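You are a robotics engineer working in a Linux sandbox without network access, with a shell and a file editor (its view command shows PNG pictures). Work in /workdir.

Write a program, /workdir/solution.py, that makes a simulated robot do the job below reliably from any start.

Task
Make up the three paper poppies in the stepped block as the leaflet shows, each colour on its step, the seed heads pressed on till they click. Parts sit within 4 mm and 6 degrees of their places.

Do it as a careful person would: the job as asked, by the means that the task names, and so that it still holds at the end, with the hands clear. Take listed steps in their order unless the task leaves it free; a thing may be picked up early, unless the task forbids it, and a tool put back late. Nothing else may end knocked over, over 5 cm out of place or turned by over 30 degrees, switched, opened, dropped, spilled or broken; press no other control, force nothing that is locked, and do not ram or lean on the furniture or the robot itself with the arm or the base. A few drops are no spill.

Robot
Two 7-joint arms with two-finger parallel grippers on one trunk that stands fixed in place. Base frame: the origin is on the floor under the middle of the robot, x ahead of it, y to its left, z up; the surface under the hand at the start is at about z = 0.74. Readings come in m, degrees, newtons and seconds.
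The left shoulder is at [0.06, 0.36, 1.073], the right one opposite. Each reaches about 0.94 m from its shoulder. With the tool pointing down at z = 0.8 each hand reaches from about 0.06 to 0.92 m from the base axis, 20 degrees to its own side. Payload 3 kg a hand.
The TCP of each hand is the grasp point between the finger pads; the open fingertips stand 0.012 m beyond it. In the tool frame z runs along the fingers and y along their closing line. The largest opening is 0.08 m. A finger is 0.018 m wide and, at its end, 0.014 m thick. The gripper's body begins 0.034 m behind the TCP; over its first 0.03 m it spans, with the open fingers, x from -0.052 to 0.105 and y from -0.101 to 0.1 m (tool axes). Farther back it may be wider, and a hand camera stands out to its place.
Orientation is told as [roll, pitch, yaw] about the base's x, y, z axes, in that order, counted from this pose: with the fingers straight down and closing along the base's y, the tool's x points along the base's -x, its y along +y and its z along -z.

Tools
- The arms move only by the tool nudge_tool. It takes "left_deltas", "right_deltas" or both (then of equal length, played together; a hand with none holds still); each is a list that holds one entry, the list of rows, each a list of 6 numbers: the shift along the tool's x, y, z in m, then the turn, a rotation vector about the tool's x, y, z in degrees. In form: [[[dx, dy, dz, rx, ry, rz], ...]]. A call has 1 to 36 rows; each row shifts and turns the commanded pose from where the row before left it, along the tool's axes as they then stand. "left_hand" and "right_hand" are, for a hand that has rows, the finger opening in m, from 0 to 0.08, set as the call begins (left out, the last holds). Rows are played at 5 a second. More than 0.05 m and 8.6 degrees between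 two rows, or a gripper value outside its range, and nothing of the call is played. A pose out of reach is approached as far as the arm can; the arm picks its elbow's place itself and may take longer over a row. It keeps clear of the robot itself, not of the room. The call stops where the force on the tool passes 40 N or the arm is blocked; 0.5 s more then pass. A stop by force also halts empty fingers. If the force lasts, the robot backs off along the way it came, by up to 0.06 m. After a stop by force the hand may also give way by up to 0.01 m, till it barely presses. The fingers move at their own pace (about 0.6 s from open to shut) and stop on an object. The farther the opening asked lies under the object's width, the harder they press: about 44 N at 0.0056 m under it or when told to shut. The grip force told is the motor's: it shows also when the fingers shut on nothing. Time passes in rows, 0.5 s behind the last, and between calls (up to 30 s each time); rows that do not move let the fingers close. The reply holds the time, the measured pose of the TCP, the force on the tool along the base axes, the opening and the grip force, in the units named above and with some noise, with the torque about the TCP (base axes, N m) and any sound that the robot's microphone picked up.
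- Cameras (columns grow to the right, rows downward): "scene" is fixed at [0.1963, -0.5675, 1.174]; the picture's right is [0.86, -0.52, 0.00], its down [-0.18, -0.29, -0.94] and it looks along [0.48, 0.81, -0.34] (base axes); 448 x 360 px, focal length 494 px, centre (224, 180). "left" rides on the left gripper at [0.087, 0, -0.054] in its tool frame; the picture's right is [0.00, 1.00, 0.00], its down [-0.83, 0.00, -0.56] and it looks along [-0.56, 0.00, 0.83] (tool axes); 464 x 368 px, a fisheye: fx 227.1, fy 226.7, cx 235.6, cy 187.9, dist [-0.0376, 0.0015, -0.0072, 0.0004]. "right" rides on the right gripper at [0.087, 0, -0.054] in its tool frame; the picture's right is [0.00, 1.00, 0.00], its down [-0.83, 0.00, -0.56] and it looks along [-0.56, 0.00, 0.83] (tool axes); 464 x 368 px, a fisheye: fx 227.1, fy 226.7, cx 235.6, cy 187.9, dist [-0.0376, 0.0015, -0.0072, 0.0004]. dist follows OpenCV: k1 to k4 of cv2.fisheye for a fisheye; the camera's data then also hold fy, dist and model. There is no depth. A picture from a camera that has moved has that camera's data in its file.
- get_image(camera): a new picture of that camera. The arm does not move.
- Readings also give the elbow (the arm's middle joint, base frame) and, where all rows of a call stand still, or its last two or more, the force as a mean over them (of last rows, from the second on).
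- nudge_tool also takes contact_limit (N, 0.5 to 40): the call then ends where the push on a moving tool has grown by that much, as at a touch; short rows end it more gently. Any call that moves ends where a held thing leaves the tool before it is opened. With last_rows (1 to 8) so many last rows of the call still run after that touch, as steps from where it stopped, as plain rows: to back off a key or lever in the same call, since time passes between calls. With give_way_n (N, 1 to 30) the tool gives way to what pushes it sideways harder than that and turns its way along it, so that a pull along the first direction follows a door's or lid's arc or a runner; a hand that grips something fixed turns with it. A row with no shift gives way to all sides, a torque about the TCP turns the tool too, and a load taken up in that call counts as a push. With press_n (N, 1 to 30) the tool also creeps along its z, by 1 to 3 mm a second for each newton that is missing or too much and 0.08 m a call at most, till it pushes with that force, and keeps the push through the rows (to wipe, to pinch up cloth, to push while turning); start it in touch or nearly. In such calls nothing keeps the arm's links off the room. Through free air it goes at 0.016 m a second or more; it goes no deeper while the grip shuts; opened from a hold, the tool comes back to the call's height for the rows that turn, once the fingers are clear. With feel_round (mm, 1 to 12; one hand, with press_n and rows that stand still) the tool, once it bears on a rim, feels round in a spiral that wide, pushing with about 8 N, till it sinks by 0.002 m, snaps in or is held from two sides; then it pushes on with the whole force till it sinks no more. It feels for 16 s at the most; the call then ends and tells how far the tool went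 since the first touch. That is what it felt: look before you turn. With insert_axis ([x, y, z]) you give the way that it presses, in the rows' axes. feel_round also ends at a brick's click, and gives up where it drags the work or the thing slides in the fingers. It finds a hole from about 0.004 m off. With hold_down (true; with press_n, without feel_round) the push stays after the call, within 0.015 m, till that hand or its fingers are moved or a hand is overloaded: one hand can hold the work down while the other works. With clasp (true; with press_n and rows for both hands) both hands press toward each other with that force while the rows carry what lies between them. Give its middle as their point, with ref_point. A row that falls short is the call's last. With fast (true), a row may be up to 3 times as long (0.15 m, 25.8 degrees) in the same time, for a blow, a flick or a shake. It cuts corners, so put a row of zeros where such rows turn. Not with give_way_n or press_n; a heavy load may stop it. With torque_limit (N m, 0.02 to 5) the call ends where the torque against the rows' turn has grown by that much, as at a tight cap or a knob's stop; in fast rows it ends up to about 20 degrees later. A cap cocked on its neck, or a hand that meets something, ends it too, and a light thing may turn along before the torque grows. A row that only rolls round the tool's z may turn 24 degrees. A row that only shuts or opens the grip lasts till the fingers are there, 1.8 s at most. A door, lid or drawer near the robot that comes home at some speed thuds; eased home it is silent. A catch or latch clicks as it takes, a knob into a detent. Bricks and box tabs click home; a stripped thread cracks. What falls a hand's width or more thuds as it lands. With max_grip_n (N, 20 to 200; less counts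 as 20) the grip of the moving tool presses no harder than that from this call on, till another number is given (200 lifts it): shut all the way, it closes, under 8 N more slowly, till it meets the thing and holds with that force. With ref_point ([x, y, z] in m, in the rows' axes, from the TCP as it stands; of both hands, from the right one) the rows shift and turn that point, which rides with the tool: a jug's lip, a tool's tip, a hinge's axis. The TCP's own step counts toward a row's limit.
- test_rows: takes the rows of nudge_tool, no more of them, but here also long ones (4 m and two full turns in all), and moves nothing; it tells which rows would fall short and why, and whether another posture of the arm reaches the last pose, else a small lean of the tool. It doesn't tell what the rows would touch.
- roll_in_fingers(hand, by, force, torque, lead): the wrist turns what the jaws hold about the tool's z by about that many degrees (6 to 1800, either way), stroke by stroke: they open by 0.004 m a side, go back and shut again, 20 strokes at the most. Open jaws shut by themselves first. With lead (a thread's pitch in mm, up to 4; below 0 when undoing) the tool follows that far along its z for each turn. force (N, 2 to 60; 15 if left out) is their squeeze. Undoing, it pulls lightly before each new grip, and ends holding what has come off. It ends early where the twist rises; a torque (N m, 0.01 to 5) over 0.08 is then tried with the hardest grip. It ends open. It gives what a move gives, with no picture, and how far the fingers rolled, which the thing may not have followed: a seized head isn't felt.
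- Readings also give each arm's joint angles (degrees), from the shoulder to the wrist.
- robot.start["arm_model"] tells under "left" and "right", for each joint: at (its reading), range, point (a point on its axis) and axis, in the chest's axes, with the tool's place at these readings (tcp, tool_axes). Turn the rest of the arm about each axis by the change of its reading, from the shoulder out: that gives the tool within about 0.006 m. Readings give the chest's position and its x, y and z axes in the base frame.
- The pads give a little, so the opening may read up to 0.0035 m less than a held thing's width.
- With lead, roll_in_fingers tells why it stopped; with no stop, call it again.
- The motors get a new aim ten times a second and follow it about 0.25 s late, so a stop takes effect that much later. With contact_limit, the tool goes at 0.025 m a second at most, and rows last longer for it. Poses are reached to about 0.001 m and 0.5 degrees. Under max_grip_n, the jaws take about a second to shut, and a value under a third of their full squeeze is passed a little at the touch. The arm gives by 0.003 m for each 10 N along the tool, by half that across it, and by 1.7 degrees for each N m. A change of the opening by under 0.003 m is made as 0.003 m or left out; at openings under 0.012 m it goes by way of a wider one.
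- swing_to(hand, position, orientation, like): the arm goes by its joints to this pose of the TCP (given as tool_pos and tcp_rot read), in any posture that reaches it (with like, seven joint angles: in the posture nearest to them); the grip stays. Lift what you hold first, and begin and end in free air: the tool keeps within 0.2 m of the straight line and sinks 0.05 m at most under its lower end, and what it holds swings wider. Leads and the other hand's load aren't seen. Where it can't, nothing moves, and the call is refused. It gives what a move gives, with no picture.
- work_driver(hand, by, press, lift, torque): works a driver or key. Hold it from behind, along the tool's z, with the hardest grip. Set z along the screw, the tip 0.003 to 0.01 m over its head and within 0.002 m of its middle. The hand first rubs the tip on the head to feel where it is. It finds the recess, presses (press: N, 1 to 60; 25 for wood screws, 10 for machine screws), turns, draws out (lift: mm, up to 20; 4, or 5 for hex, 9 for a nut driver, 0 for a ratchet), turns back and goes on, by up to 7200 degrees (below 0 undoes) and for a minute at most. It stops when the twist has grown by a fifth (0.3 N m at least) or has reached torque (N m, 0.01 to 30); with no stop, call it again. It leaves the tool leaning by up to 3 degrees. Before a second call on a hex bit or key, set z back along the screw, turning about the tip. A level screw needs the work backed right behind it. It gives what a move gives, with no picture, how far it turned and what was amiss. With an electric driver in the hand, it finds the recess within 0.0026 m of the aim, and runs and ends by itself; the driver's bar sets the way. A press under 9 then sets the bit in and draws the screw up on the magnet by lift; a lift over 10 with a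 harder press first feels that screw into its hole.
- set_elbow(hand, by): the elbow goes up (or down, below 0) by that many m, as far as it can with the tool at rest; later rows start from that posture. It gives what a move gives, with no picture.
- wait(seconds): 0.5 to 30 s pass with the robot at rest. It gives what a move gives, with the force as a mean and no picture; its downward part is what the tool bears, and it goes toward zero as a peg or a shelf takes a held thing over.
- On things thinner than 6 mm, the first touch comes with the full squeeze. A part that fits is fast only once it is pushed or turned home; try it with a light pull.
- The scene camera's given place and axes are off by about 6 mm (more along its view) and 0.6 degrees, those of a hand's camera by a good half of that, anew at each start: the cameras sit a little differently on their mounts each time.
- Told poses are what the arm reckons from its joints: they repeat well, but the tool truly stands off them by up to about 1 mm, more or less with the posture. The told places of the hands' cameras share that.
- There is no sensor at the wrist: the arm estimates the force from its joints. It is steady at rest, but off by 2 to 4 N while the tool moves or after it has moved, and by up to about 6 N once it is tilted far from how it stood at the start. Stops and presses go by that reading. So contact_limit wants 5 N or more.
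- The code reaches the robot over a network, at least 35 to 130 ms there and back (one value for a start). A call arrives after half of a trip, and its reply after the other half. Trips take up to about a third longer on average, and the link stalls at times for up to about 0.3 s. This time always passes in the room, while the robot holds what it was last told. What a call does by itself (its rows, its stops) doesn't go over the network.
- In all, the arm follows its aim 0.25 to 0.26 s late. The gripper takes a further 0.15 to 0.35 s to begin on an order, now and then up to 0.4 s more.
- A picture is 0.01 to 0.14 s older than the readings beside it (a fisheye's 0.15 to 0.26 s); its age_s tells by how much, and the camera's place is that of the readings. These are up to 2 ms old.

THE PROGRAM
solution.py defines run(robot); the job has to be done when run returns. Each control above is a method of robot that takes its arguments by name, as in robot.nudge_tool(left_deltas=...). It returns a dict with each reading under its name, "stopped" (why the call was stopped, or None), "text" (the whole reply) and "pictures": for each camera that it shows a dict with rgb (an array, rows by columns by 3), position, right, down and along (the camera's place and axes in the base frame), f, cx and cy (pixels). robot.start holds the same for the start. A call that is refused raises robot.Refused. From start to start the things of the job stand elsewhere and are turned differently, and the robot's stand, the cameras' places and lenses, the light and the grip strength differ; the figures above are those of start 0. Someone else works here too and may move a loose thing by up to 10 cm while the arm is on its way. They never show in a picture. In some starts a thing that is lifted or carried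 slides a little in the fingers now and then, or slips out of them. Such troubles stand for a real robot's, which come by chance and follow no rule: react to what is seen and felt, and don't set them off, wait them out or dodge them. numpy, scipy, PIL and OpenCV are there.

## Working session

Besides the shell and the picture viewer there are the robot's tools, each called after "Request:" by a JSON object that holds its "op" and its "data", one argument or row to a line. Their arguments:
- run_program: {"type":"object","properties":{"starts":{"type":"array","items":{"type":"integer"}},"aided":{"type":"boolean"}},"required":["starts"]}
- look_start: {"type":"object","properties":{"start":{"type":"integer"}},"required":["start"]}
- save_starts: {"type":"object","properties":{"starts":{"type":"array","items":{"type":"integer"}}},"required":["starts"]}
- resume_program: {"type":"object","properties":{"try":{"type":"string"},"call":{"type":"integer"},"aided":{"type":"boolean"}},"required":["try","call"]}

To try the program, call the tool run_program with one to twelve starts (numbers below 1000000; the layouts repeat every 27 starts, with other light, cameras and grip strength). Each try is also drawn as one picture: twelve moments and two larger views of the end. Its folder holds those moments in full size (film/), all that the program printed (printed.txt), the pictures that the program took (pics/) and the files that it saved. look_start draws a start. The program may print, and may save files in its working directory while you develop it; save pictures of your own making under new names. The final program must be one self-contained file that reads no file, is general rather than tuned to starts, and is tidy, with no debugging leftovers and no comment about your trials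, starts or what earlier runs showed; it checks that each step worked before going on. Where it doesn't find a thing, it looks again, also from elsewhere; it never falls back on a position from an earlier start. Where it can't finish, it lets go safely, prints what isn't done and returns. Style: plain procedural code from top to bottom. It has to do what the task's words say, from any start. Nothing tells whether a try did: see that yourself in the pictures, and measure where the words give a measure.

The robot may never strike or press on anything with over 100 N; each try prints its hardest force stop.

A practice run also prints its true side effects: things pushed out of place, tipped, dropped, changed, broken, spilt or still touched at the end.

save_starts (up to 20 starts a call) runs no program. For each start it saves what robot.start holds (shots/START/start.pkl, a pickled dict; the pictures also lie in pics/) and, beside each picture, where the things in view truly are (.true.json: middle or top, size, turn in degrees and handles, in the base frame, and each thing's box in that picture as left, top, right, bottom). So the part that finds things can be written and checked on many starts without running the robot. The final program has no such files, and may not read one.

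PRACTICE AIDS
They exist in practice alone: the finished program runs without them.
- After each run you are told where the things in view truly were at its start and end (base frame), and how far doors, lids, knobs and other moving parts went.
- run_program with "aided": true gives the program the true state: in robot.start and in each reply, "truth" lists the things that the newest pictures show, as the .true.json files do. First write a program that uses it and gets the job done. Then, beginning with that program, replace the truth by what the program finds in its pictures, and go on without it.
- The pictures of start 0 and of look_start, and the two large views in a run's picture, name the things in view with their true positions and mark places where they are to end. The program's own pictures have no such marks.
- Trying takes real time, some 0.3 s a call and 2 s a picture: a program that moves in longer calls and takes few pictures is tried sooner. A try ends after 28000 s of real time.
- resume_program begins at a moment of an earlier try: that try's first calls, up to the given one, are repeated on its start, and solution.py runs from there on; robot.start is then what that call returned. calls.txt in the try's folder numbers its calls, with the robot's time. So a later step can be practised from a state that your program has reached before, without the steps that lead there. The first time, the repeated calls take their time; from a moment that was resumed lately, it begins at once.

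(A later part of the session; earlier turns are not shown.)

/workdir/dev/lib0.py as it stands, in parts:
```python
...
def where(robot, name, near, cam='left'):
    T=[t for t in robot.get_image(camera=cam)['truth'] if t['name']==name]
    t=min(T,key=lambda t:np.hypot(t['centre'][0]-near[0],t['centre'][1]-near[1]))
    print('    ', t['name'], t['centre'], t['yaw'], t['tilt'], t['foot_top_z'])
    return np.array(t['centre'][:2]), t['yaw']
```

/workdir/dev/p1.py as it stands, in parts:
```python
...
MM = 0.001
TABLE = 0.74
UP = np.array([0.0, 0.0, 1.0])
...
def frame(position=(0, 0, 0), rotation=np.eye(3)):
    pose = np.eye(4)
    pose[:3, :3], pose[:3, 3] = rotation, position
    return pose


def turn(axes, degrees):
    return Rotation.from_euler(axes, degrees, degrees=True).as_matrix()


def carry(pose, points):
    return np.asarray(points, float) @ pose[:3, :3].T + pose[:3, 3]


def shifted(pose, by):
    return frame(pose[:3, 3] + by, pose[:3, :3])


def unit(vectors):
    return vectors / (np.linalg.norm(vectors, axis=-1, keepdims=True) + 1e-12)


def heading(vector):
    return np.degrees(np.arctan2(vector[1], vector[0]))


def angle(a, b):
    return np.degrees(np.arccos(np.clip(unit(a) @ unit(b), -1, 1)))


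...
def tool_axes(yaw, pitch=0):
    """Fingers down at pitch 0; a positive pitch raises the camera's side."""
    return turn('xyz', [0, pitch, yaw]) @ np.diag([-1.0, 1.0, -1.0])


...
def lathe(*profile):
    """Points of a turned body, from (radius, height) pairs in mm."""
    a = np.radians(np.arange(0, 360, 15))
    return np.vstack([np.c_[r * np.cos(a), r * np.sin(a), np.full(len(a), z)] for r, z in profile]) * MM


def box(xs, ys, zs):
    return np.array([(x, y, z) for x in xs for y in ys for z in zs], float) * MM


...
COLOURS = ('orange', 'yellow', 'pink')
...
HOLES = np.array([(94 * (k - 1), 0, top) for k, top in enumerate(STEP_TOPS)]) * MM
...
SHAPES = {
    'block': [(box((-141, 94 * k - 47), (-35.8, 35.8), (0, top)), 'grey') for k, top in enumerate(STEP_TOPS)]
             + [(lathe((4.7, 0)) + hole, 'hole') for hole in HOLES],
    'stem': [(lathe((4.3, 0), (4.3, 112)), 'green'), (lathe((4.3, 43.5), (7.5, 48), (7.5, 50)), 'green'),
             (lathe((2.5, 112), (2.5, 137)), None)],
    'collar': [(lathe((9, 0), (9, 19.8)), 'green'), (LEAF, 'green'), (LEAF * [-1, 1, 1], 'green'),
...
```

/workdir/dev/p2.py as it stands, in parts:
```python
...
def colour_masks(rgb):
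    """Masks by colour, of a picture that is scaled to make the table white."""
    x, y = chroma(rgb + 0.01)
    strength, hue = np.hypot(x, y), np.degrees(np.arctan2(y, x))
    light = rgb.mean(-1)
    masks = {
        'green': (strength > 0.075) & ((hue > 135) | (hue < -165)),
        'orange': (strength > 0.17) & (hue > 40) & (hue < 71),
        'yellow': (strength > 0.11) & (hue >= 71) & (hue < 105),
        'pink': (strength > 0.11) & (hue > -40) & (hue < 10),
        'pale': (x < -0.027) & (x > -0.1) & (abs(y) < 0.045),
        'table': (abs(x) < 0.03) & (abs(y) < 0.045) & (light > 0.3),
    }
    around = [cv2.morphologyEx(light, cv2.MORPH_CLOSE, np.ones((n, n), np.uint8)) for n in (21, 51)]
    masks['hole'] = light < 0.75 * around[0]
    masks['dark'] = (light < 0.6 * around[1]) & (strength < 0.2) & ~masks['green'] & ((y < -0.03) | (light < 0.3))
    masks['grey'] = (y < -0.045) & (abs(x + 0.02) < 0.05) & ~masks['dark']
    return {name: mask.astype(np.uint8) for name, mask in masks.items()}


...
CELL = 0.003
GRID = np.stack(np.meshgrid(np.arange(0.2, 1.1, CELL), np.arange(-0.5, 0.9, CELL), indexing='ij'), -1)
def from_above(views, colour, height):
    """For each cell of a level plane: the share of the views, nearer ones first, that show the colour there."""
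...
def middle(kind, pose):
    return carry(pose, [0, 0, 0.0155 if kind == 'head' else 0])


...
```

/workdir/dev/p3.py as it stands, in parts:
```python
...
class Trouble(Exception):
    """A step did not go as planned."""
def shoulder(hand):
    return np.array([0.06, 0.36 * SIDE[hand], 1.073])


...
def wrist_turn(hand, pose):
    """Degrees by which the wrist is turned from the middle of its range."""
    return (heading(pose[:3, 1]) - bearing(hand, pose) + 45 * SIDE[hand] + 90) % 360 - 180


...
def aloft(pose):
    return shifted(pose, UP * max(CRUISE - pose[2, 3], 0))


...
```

View /workdir/tmp/z.png

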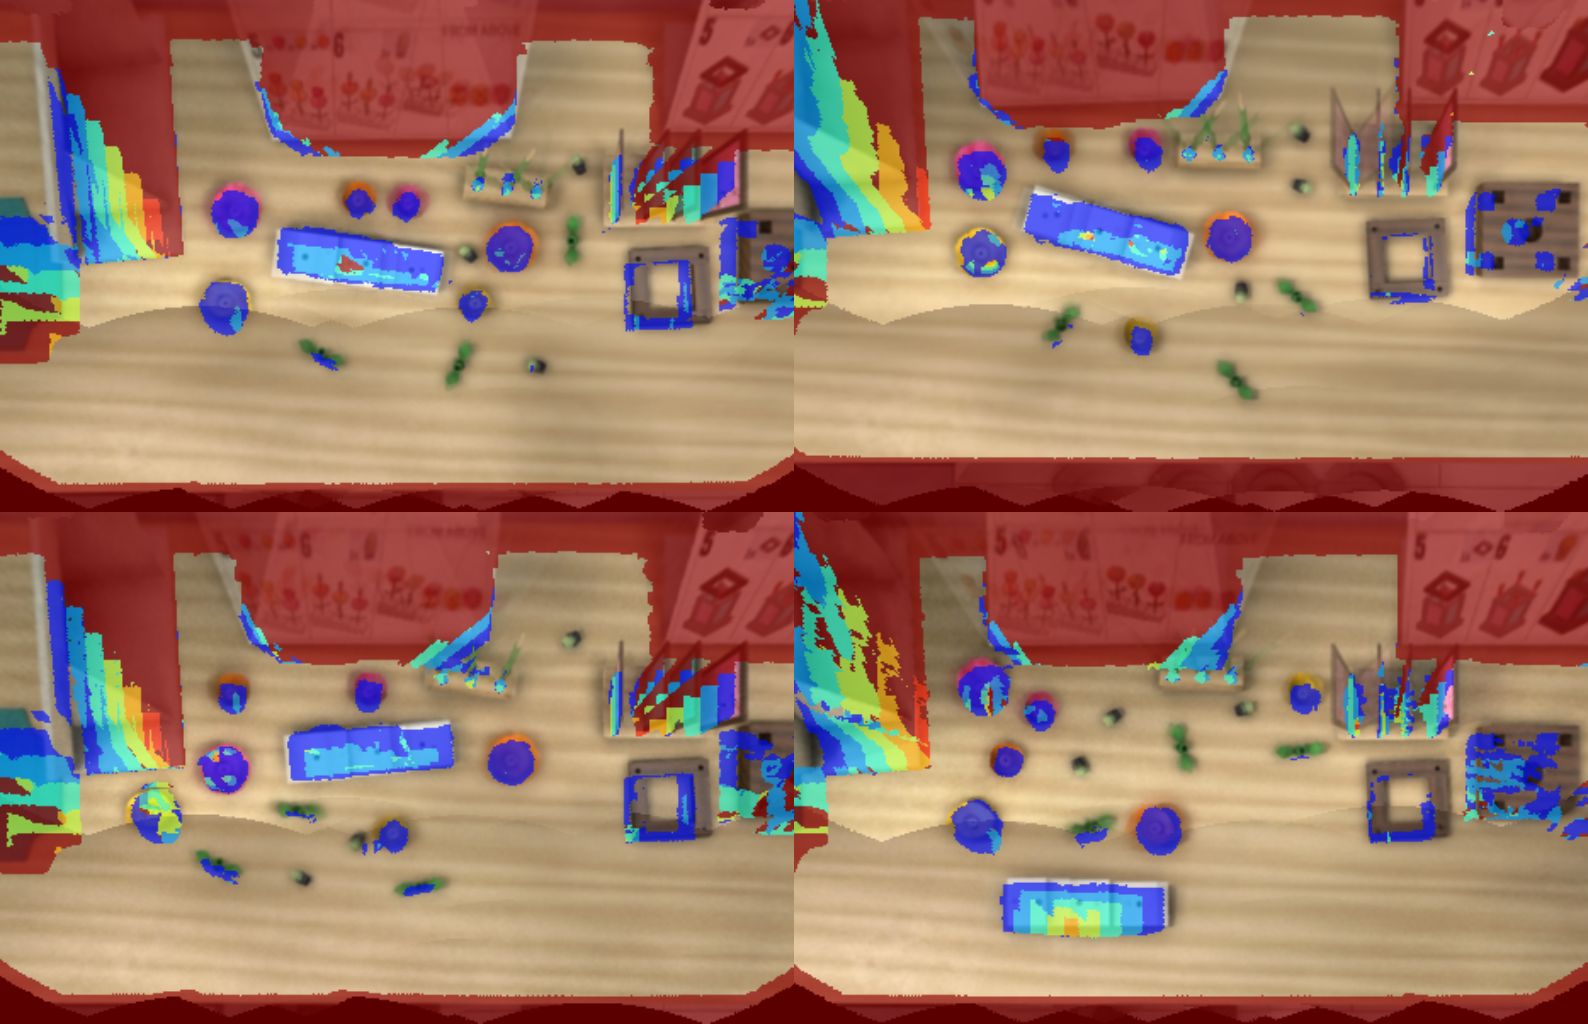

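```bash
cd /workdir && python3 - <<'E'
s=open('dev/p2.py').read()
s=s.replace("""    masks['grey'] = (y < -0.045) & (abs(x + 0.02) < 0.05) & ~masks['dark']
""","""    masks['grey'] = (y < -0.045) & (abs(x + 0.02) < 0.05) & ~masks['dark']
    masks['table'] = cv2.erode((masks['table'] & ~masks['hole']).astype(np.uint8), np.ones((5, 5), np.uint8))
""").replace("(abs(y) < 0.045) & (light > 0.3),","(abs(y) < 0.045) & (light > 0.5),")
s=s.rstrip('\n')+'\n\n\n'
open('dev/p2.py','w').write(s)
s=open('dev/p1.py').read()
s=s.replace("""    'stem': [(lathe((4.3, 0)""","""    'rack': [(box((-82, 82), (-24, 24), (0, 26)), None)],
    'stem': [(lathe((4.3, 0)""")
open('dev/p1.py','w').write(s)
E
cat > dev/p4.py <<'E'
# ---------------------------------------------------------------- planning

# Heights are the part's foot over the stem's foot: where it meets its guide, where it is let go, where it ends.
# Openings: to come over the part, to grip it, the range read while holding it, to let it go on the stem.
PARTS = {
    'stem': dict(grip=0.106, meets=0.024, let_go=0.0005, seat=0, spins=range(0, 360, 15), force=40,
                 free=0.022, shut=0, holding=(0.005, 0.0095), loose=0.022),
    'collar': dict(grip=0.014, meets=0.137, let_go=0.090, seat=0.050, spins=(0, 180), force=20,
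                   free=0.034, shut=0, holding=(0.012, 0.020), loose=0.028),
    'large': dict(grip=0.026, meets=0.137, let_go=0.113, seat=0.112, spins=range(0, 360, 72), force=20,
                  free=0.026, shut=0.0395, holding=(0.033, 0.0385), loose=0.026),
    'small': dict(grip=0.024, meets=0.137, let_go=0.125, seat=0.120, spins=range(0, 360, 90), force=20,
                  free=0.072, shut=0, holding=(0.042, 0.056), loose=0.058),
    'head': dict(grip=0.0045, meets=0.137, let_go=0.131, seat=0.128, spins=range(0, 360, 15), force=25,
                 free=0.044, shut=0, holding=(0.014, 0.033), loose=0.022),
}
LEAF_YAWS = (35, -53, 20)
HEAD_TO_PRESS = frame((0, 0, 0.0305), tool_axes(0))
MARGINS = (1, 2, 4, 7)
ENOUGH, AMPLE = -3, 2.5


def facts(kind):
    return PARTS[kind.split()[0]]


def cloud(xs, ys, zs):
    return box(*(np.linspace(a, b, int(abs(b - a) / 9) + 2) for a, b in (xs, ys, zs)))


BODY = np.vstack([cloud((-21, 21), (-102, 102), (-34, -60)), cloud((-30, 30), (-102, 102), (-75, -105)),
                  cloud((-52, -30), (-18, 18), (-40, -77)), cloud((80, 105), (-15, 15), (-45, -75)),
                  cloud((30, 100), (-12, 12), (-80, -90)), cloud((-15, 15), (-100, 90), (-145, -145)),
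                  lathe(*((45, -z) for z in range(105, 200, 12)))])


def hand_points(opening):
    half = opening / MM / 2
    finger = np.vstack([cloud((-9, 9), (half, half + 14), (12, -5)), cloud((-10, 10), (half + 15, half + 22), (-11, -11)),
                        cloud((-12, 12), (half + 20, half + 30), (-18, -34))])
    return np.vstack([finger, finger * [1, -1, 1], BODY])


def forearm(hand, pose):
    """Points under the wrist and the forearm, and how much farther the arm could stretch."""
    wrist = carry(pose, [0, 0, -0.207])
    back = shoulder(hand) - wrist
    joint = wrist + 0.088 * unit(back - (back @ pose[:3, 2]) * pose[:3, 2])
    span = np.linalg.norm(shoulder(hand) - joint)
    along = min((0.393 ** 2 + span ** 2 - 0.327 ** 2) / (2 * span), 0.393)
    elbow = joint + unit(shoulder(hand) - joint) * along + UP * (0.393 ** 2 - along ** 2) ** 0.5
    axis = np.vstack([np.linspace(wrist, joint, 5), np.linspace(joint, (joint + elbow) / 2, 9)])
    return (axis[:, None] + lathe((50, -25), (25, -52))).reshape(-1, 3), 0.719 - span


def cells(points):
    index = np.rint((points[..., :2] - GRID[0, 0]) / CELL).astype(np.int32)
    return np.clip(index, 0, np.array(GRID.shape[:2], np.int32) - 1)


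def widened(heights, by):
    return cv2.dilate(heights, cv2.getStructuringElement(cv2.MORPH_ELLIPSE, (2 * by + 1, 2 * by + 1)))


def relief(things):
    """Height of these things over the table, for each cell."""
    heights = np.zeros(GRID.shape[:2], np.float32)
    for thing in things:
        for points, _ in SHAPES[thing['kind']]:
            points = carry(thing['pose'], points)
            hull = cv2.convexHull(cells(points)[:, ::-1].copy())
            heights = np.maximum(heights, cv2.fillConvexPoly(0 * heights, hull, points[:, 2].max() - TABLE))
    return heights


def unknown_things(views, known):
    """Heights up to which something else may stand: no view sees the table through there."""
    layers = np.cumprod([from_above(views, 'table', z) == 0 for z in np.arange(0.04, 0.26, 0.04)], 0).sum(0)
    layers[(widened(relief(known), 7) > 0) | (GRID[..., 0] < 0.36)] = 0
    heights = np.where(layers > 0, 0.04 * layers + 0.02, 0).astype(np.float32)
    return [widened(heights, by) for by in (2, 6, 11)]


def surroundings(things):
    """The relief of these things, grown by each of the margins."""
    heights = relief(things)
    return [widened(heights + (heights > 0) * np.float32(by * 1.7 * MM), by) for by in MARGINS]


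def rate(job, hand, pose, opening, around):
    """How good a pose of the hand is: 4 with room all round, less where it is tight or awkward."""
    arm, slack = forearm(hand, pose)
    slack = min(slack, forearm(hand, aloft(pose))[1] + 0.004)
    twist = abs(wrist_turn(hand, pose))
    points = np.vstack([carry(pose, hand_points(opening)), arm])
    height, at = points[:, 2] - TABLE, tuple(cells(points).T)
    room = sum((height > level[at]).all() for level in around)
    if slack < 0.002 or twist > 150 or not room or carry(pose, BODY)[:, 2].min() < TABLE + 0.005:
        return -np.inf
    crowding = sum((height < level[at]).mean() ** 0.5 for level in job['unknown'])
    return room - 4 * crowding - angle(pose[:3, 2], -UP) / 40 - (twist / 150) ** 4 - 0.004 / slack


def seat_of(job, kind, step, height='seat', spin=0):
    """A part's pose on the stem of a step."""
    yaw = spin + (LEAF_YAWS[step] if kind == 'collar' else 0)
    return job['block'] @ frame(HOLES[step] + UP * (facts(kind)[height] - PARTS['stem']['meets']), turn('z', yaw))


def flower(job, step, kinds):
    return [{'kind': kind, 'pose': seat_of(job, kind, step)} for kind in kinds]


def recipe(step):
    return ['stem', 'collar', 'large ' + COLOURS[step], 'small ' + COLOURS[step], 'head']


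def things_there(job, but_part=None, but_step=None, finished=False):
    """What stands on the table now, or at worst once the flowers are finished."""
    things = [{'kind': 'block', 'pose': job['block']}, *job['fixtures']]
    things += [part for part in job['loose'] if part is not but_part and not (finished and part['kind'] == 'stem')]
    for step in range(3):
        if step != but_step:
            things += flower(job, step, recipe(step) if finished else job['built'][step])
    return things


def grasps(part, for_building):
    """Tool poses that grip a part; only some of them hold it as it has to be held for building."""
    kind, pose = part['kind'], part['pose']
    point, pitches = carry(pose, UP * facts(kind)['grip']), (0, 12, -12, 22, -22, 30, -30, 38)
    yaws = np.arange(0, 360, 15)
    if kind == 'collar':
        yaws = heading(pose[:3, 0]) + np.array([0, 180, 15, 195, -15, 165])
    if kind == 'head' and for_building:
        yaws = [heading(pose[:3, 2])]
    elif kind == 'head':
        point = middle(kind, pose)
        yaws = heading(pose[:3, 2]) + np.array([0, 20, -20, 90, 100, 80, 180, 200, 160, 270, 280, 260])
    if kind.startswith('large') or (for_building and kind != 'stem'):
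        pitches = (0,)
    for pitch in pitches:
        lowest = TABLE + 0.002 + 0.012 * np.cos(np.radians(pitch)) + 0.009 * np.sin(np.radians(abs(pitch)))
        for yaw in yaws:
            pose = frame(point, tool_axes(yaw, pitch)) @ frame([0, 0, -0.005])
            yield shifted(pose, UP * max(lowest - pose[2, 3], 0))


def picker(job, kind):
    """The builder takes parts up itself, but a head is handed to it, so that it holds the head by the top."""
    return OTHER[job['builder']] if kind == 'head' else job['builder']


def rated_grasps(job, part, around, for_building):
    """(rating, hand, tool pose) for the grasps that can be made, the best first."""
    hands = [picker(job, part['kind'])] if for_building else SIDE
    rated = [(rate(job, hand, pose, facts(part['kind'])['free'], around), hand, pose)
             for hand in hands for pose in grasps(part, for_building)]
    return sorted((grasp for grasp in rated if grasp[0] > ENOUGH), key=lambda grasp: -grasp[0])


def best_rating(job, part, around, for_building):
    return max([ENOUGH] + [grasp[0] for grasp in rated_grasps(job, part, around, for_building)])


def best_spin(job, kind, step, held, around):
    """(rating, spin) for the best way round to put on a part that sits at `held` in the builder's hand."""
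    return max((rate(job, job['builder'], seat_of(job, kind, step, 'let_go', spin) @ np.linalg.inv(held),
                     facts(kind)['loose'], around), spin) for spin in facts(kind)['spins'])


def building_grasps(job, part, step):
    """The grasps of a part, rated by how well it can be taken up and put on."""
    rated = rated_grasps(job, part, surroundings(things_there(job, part)), True)[:16]
    if part['kind'] == 'head':
        return rated
    around = surroundings(things_there(job, part, step))
    rated = [(rating - 4 + best_spin(job, part['kind'], step, np.linalg.inv(pose) @ part['pose'], around)[0], hand, pose)
             for rating, hand, pose in rated]
    return sorted((grasp for grasp in rated if grasp[0] > -np.inf), key=lambda grasp: -grasp[0])


def should_move(job, part, its_turn):
    """Whether a part is better moved to a free spot now than taken up where it lies at its turn."""
    later = surroundings(things_there(job, part, finished=not its_turn))
    staying = best_rating(job, part, later, True)
    if part['kind'] == 'stem' or staying >= AMPLE:
        return False
    moving = best_rating(job, part, surroundings(things_there(job, part)), False)
    return moving > staying + 0.7 and (moving >= AMPLE or moving >= best_rating(job, part, later, False))


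def free_spot(job, hand, part, held):
    """A tool pose that sets a held part down where it is easily taken up for building."""
    kind, resting = part['kind'], part['pose']
    now, later = (surroundings(things_there(job, part, finished=finished)) for finished in (False, True))
    taken = (later[0] > 0) | (now[0] > 0) | (job['unknown'][0] > 0) | ~job['bare']
    space = cv2.distanceTransform((~taken).astype(np.uint8), cv2.DIST_L2, 5) * CELL
    far = np.maximum(*(np.linalg.norm(GRID - shoulder(h)[:2], axis=-1) for h in (hand, picker(job, kind))))
    worth = np.where((far < 0.75) & (GRID[..., 0] > 0.36) & (space > 0.05), np.minimum(space, 0.1) - 0.05 * far, -1)
    options = []
    for cell in np.argsort(-worth[::8, ::8], axis=None)[:25]:
        place = GRID[::8, ::8].reshape(-1, 2)[cell]
        for yaw in range(0, 360, 45):
            centre = middle(kind, resting)
            pose = frame([*place, centre[2]], turn('z', yaw)) @ frame(-centre) @ resting
            rating = rate(job, hand, pose @ np.linalg.inv(held), facts(kind)['free'], now)
            if rating > ENOUGH:
                rating = min(rating, best_rating(job, {'kind': kind, 'pose': pose}, later, True))
                options.append((rating, pose @ np.linalg.inv(held)))
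        if any(rating > 3.3 for rating, _ in options):
            break
    if not options:
        raise Trouble(f'there is no free spot for the {kind}')
    return max(options, key=lambda option: option[0])[1]


E
```

```text
(no output)
```

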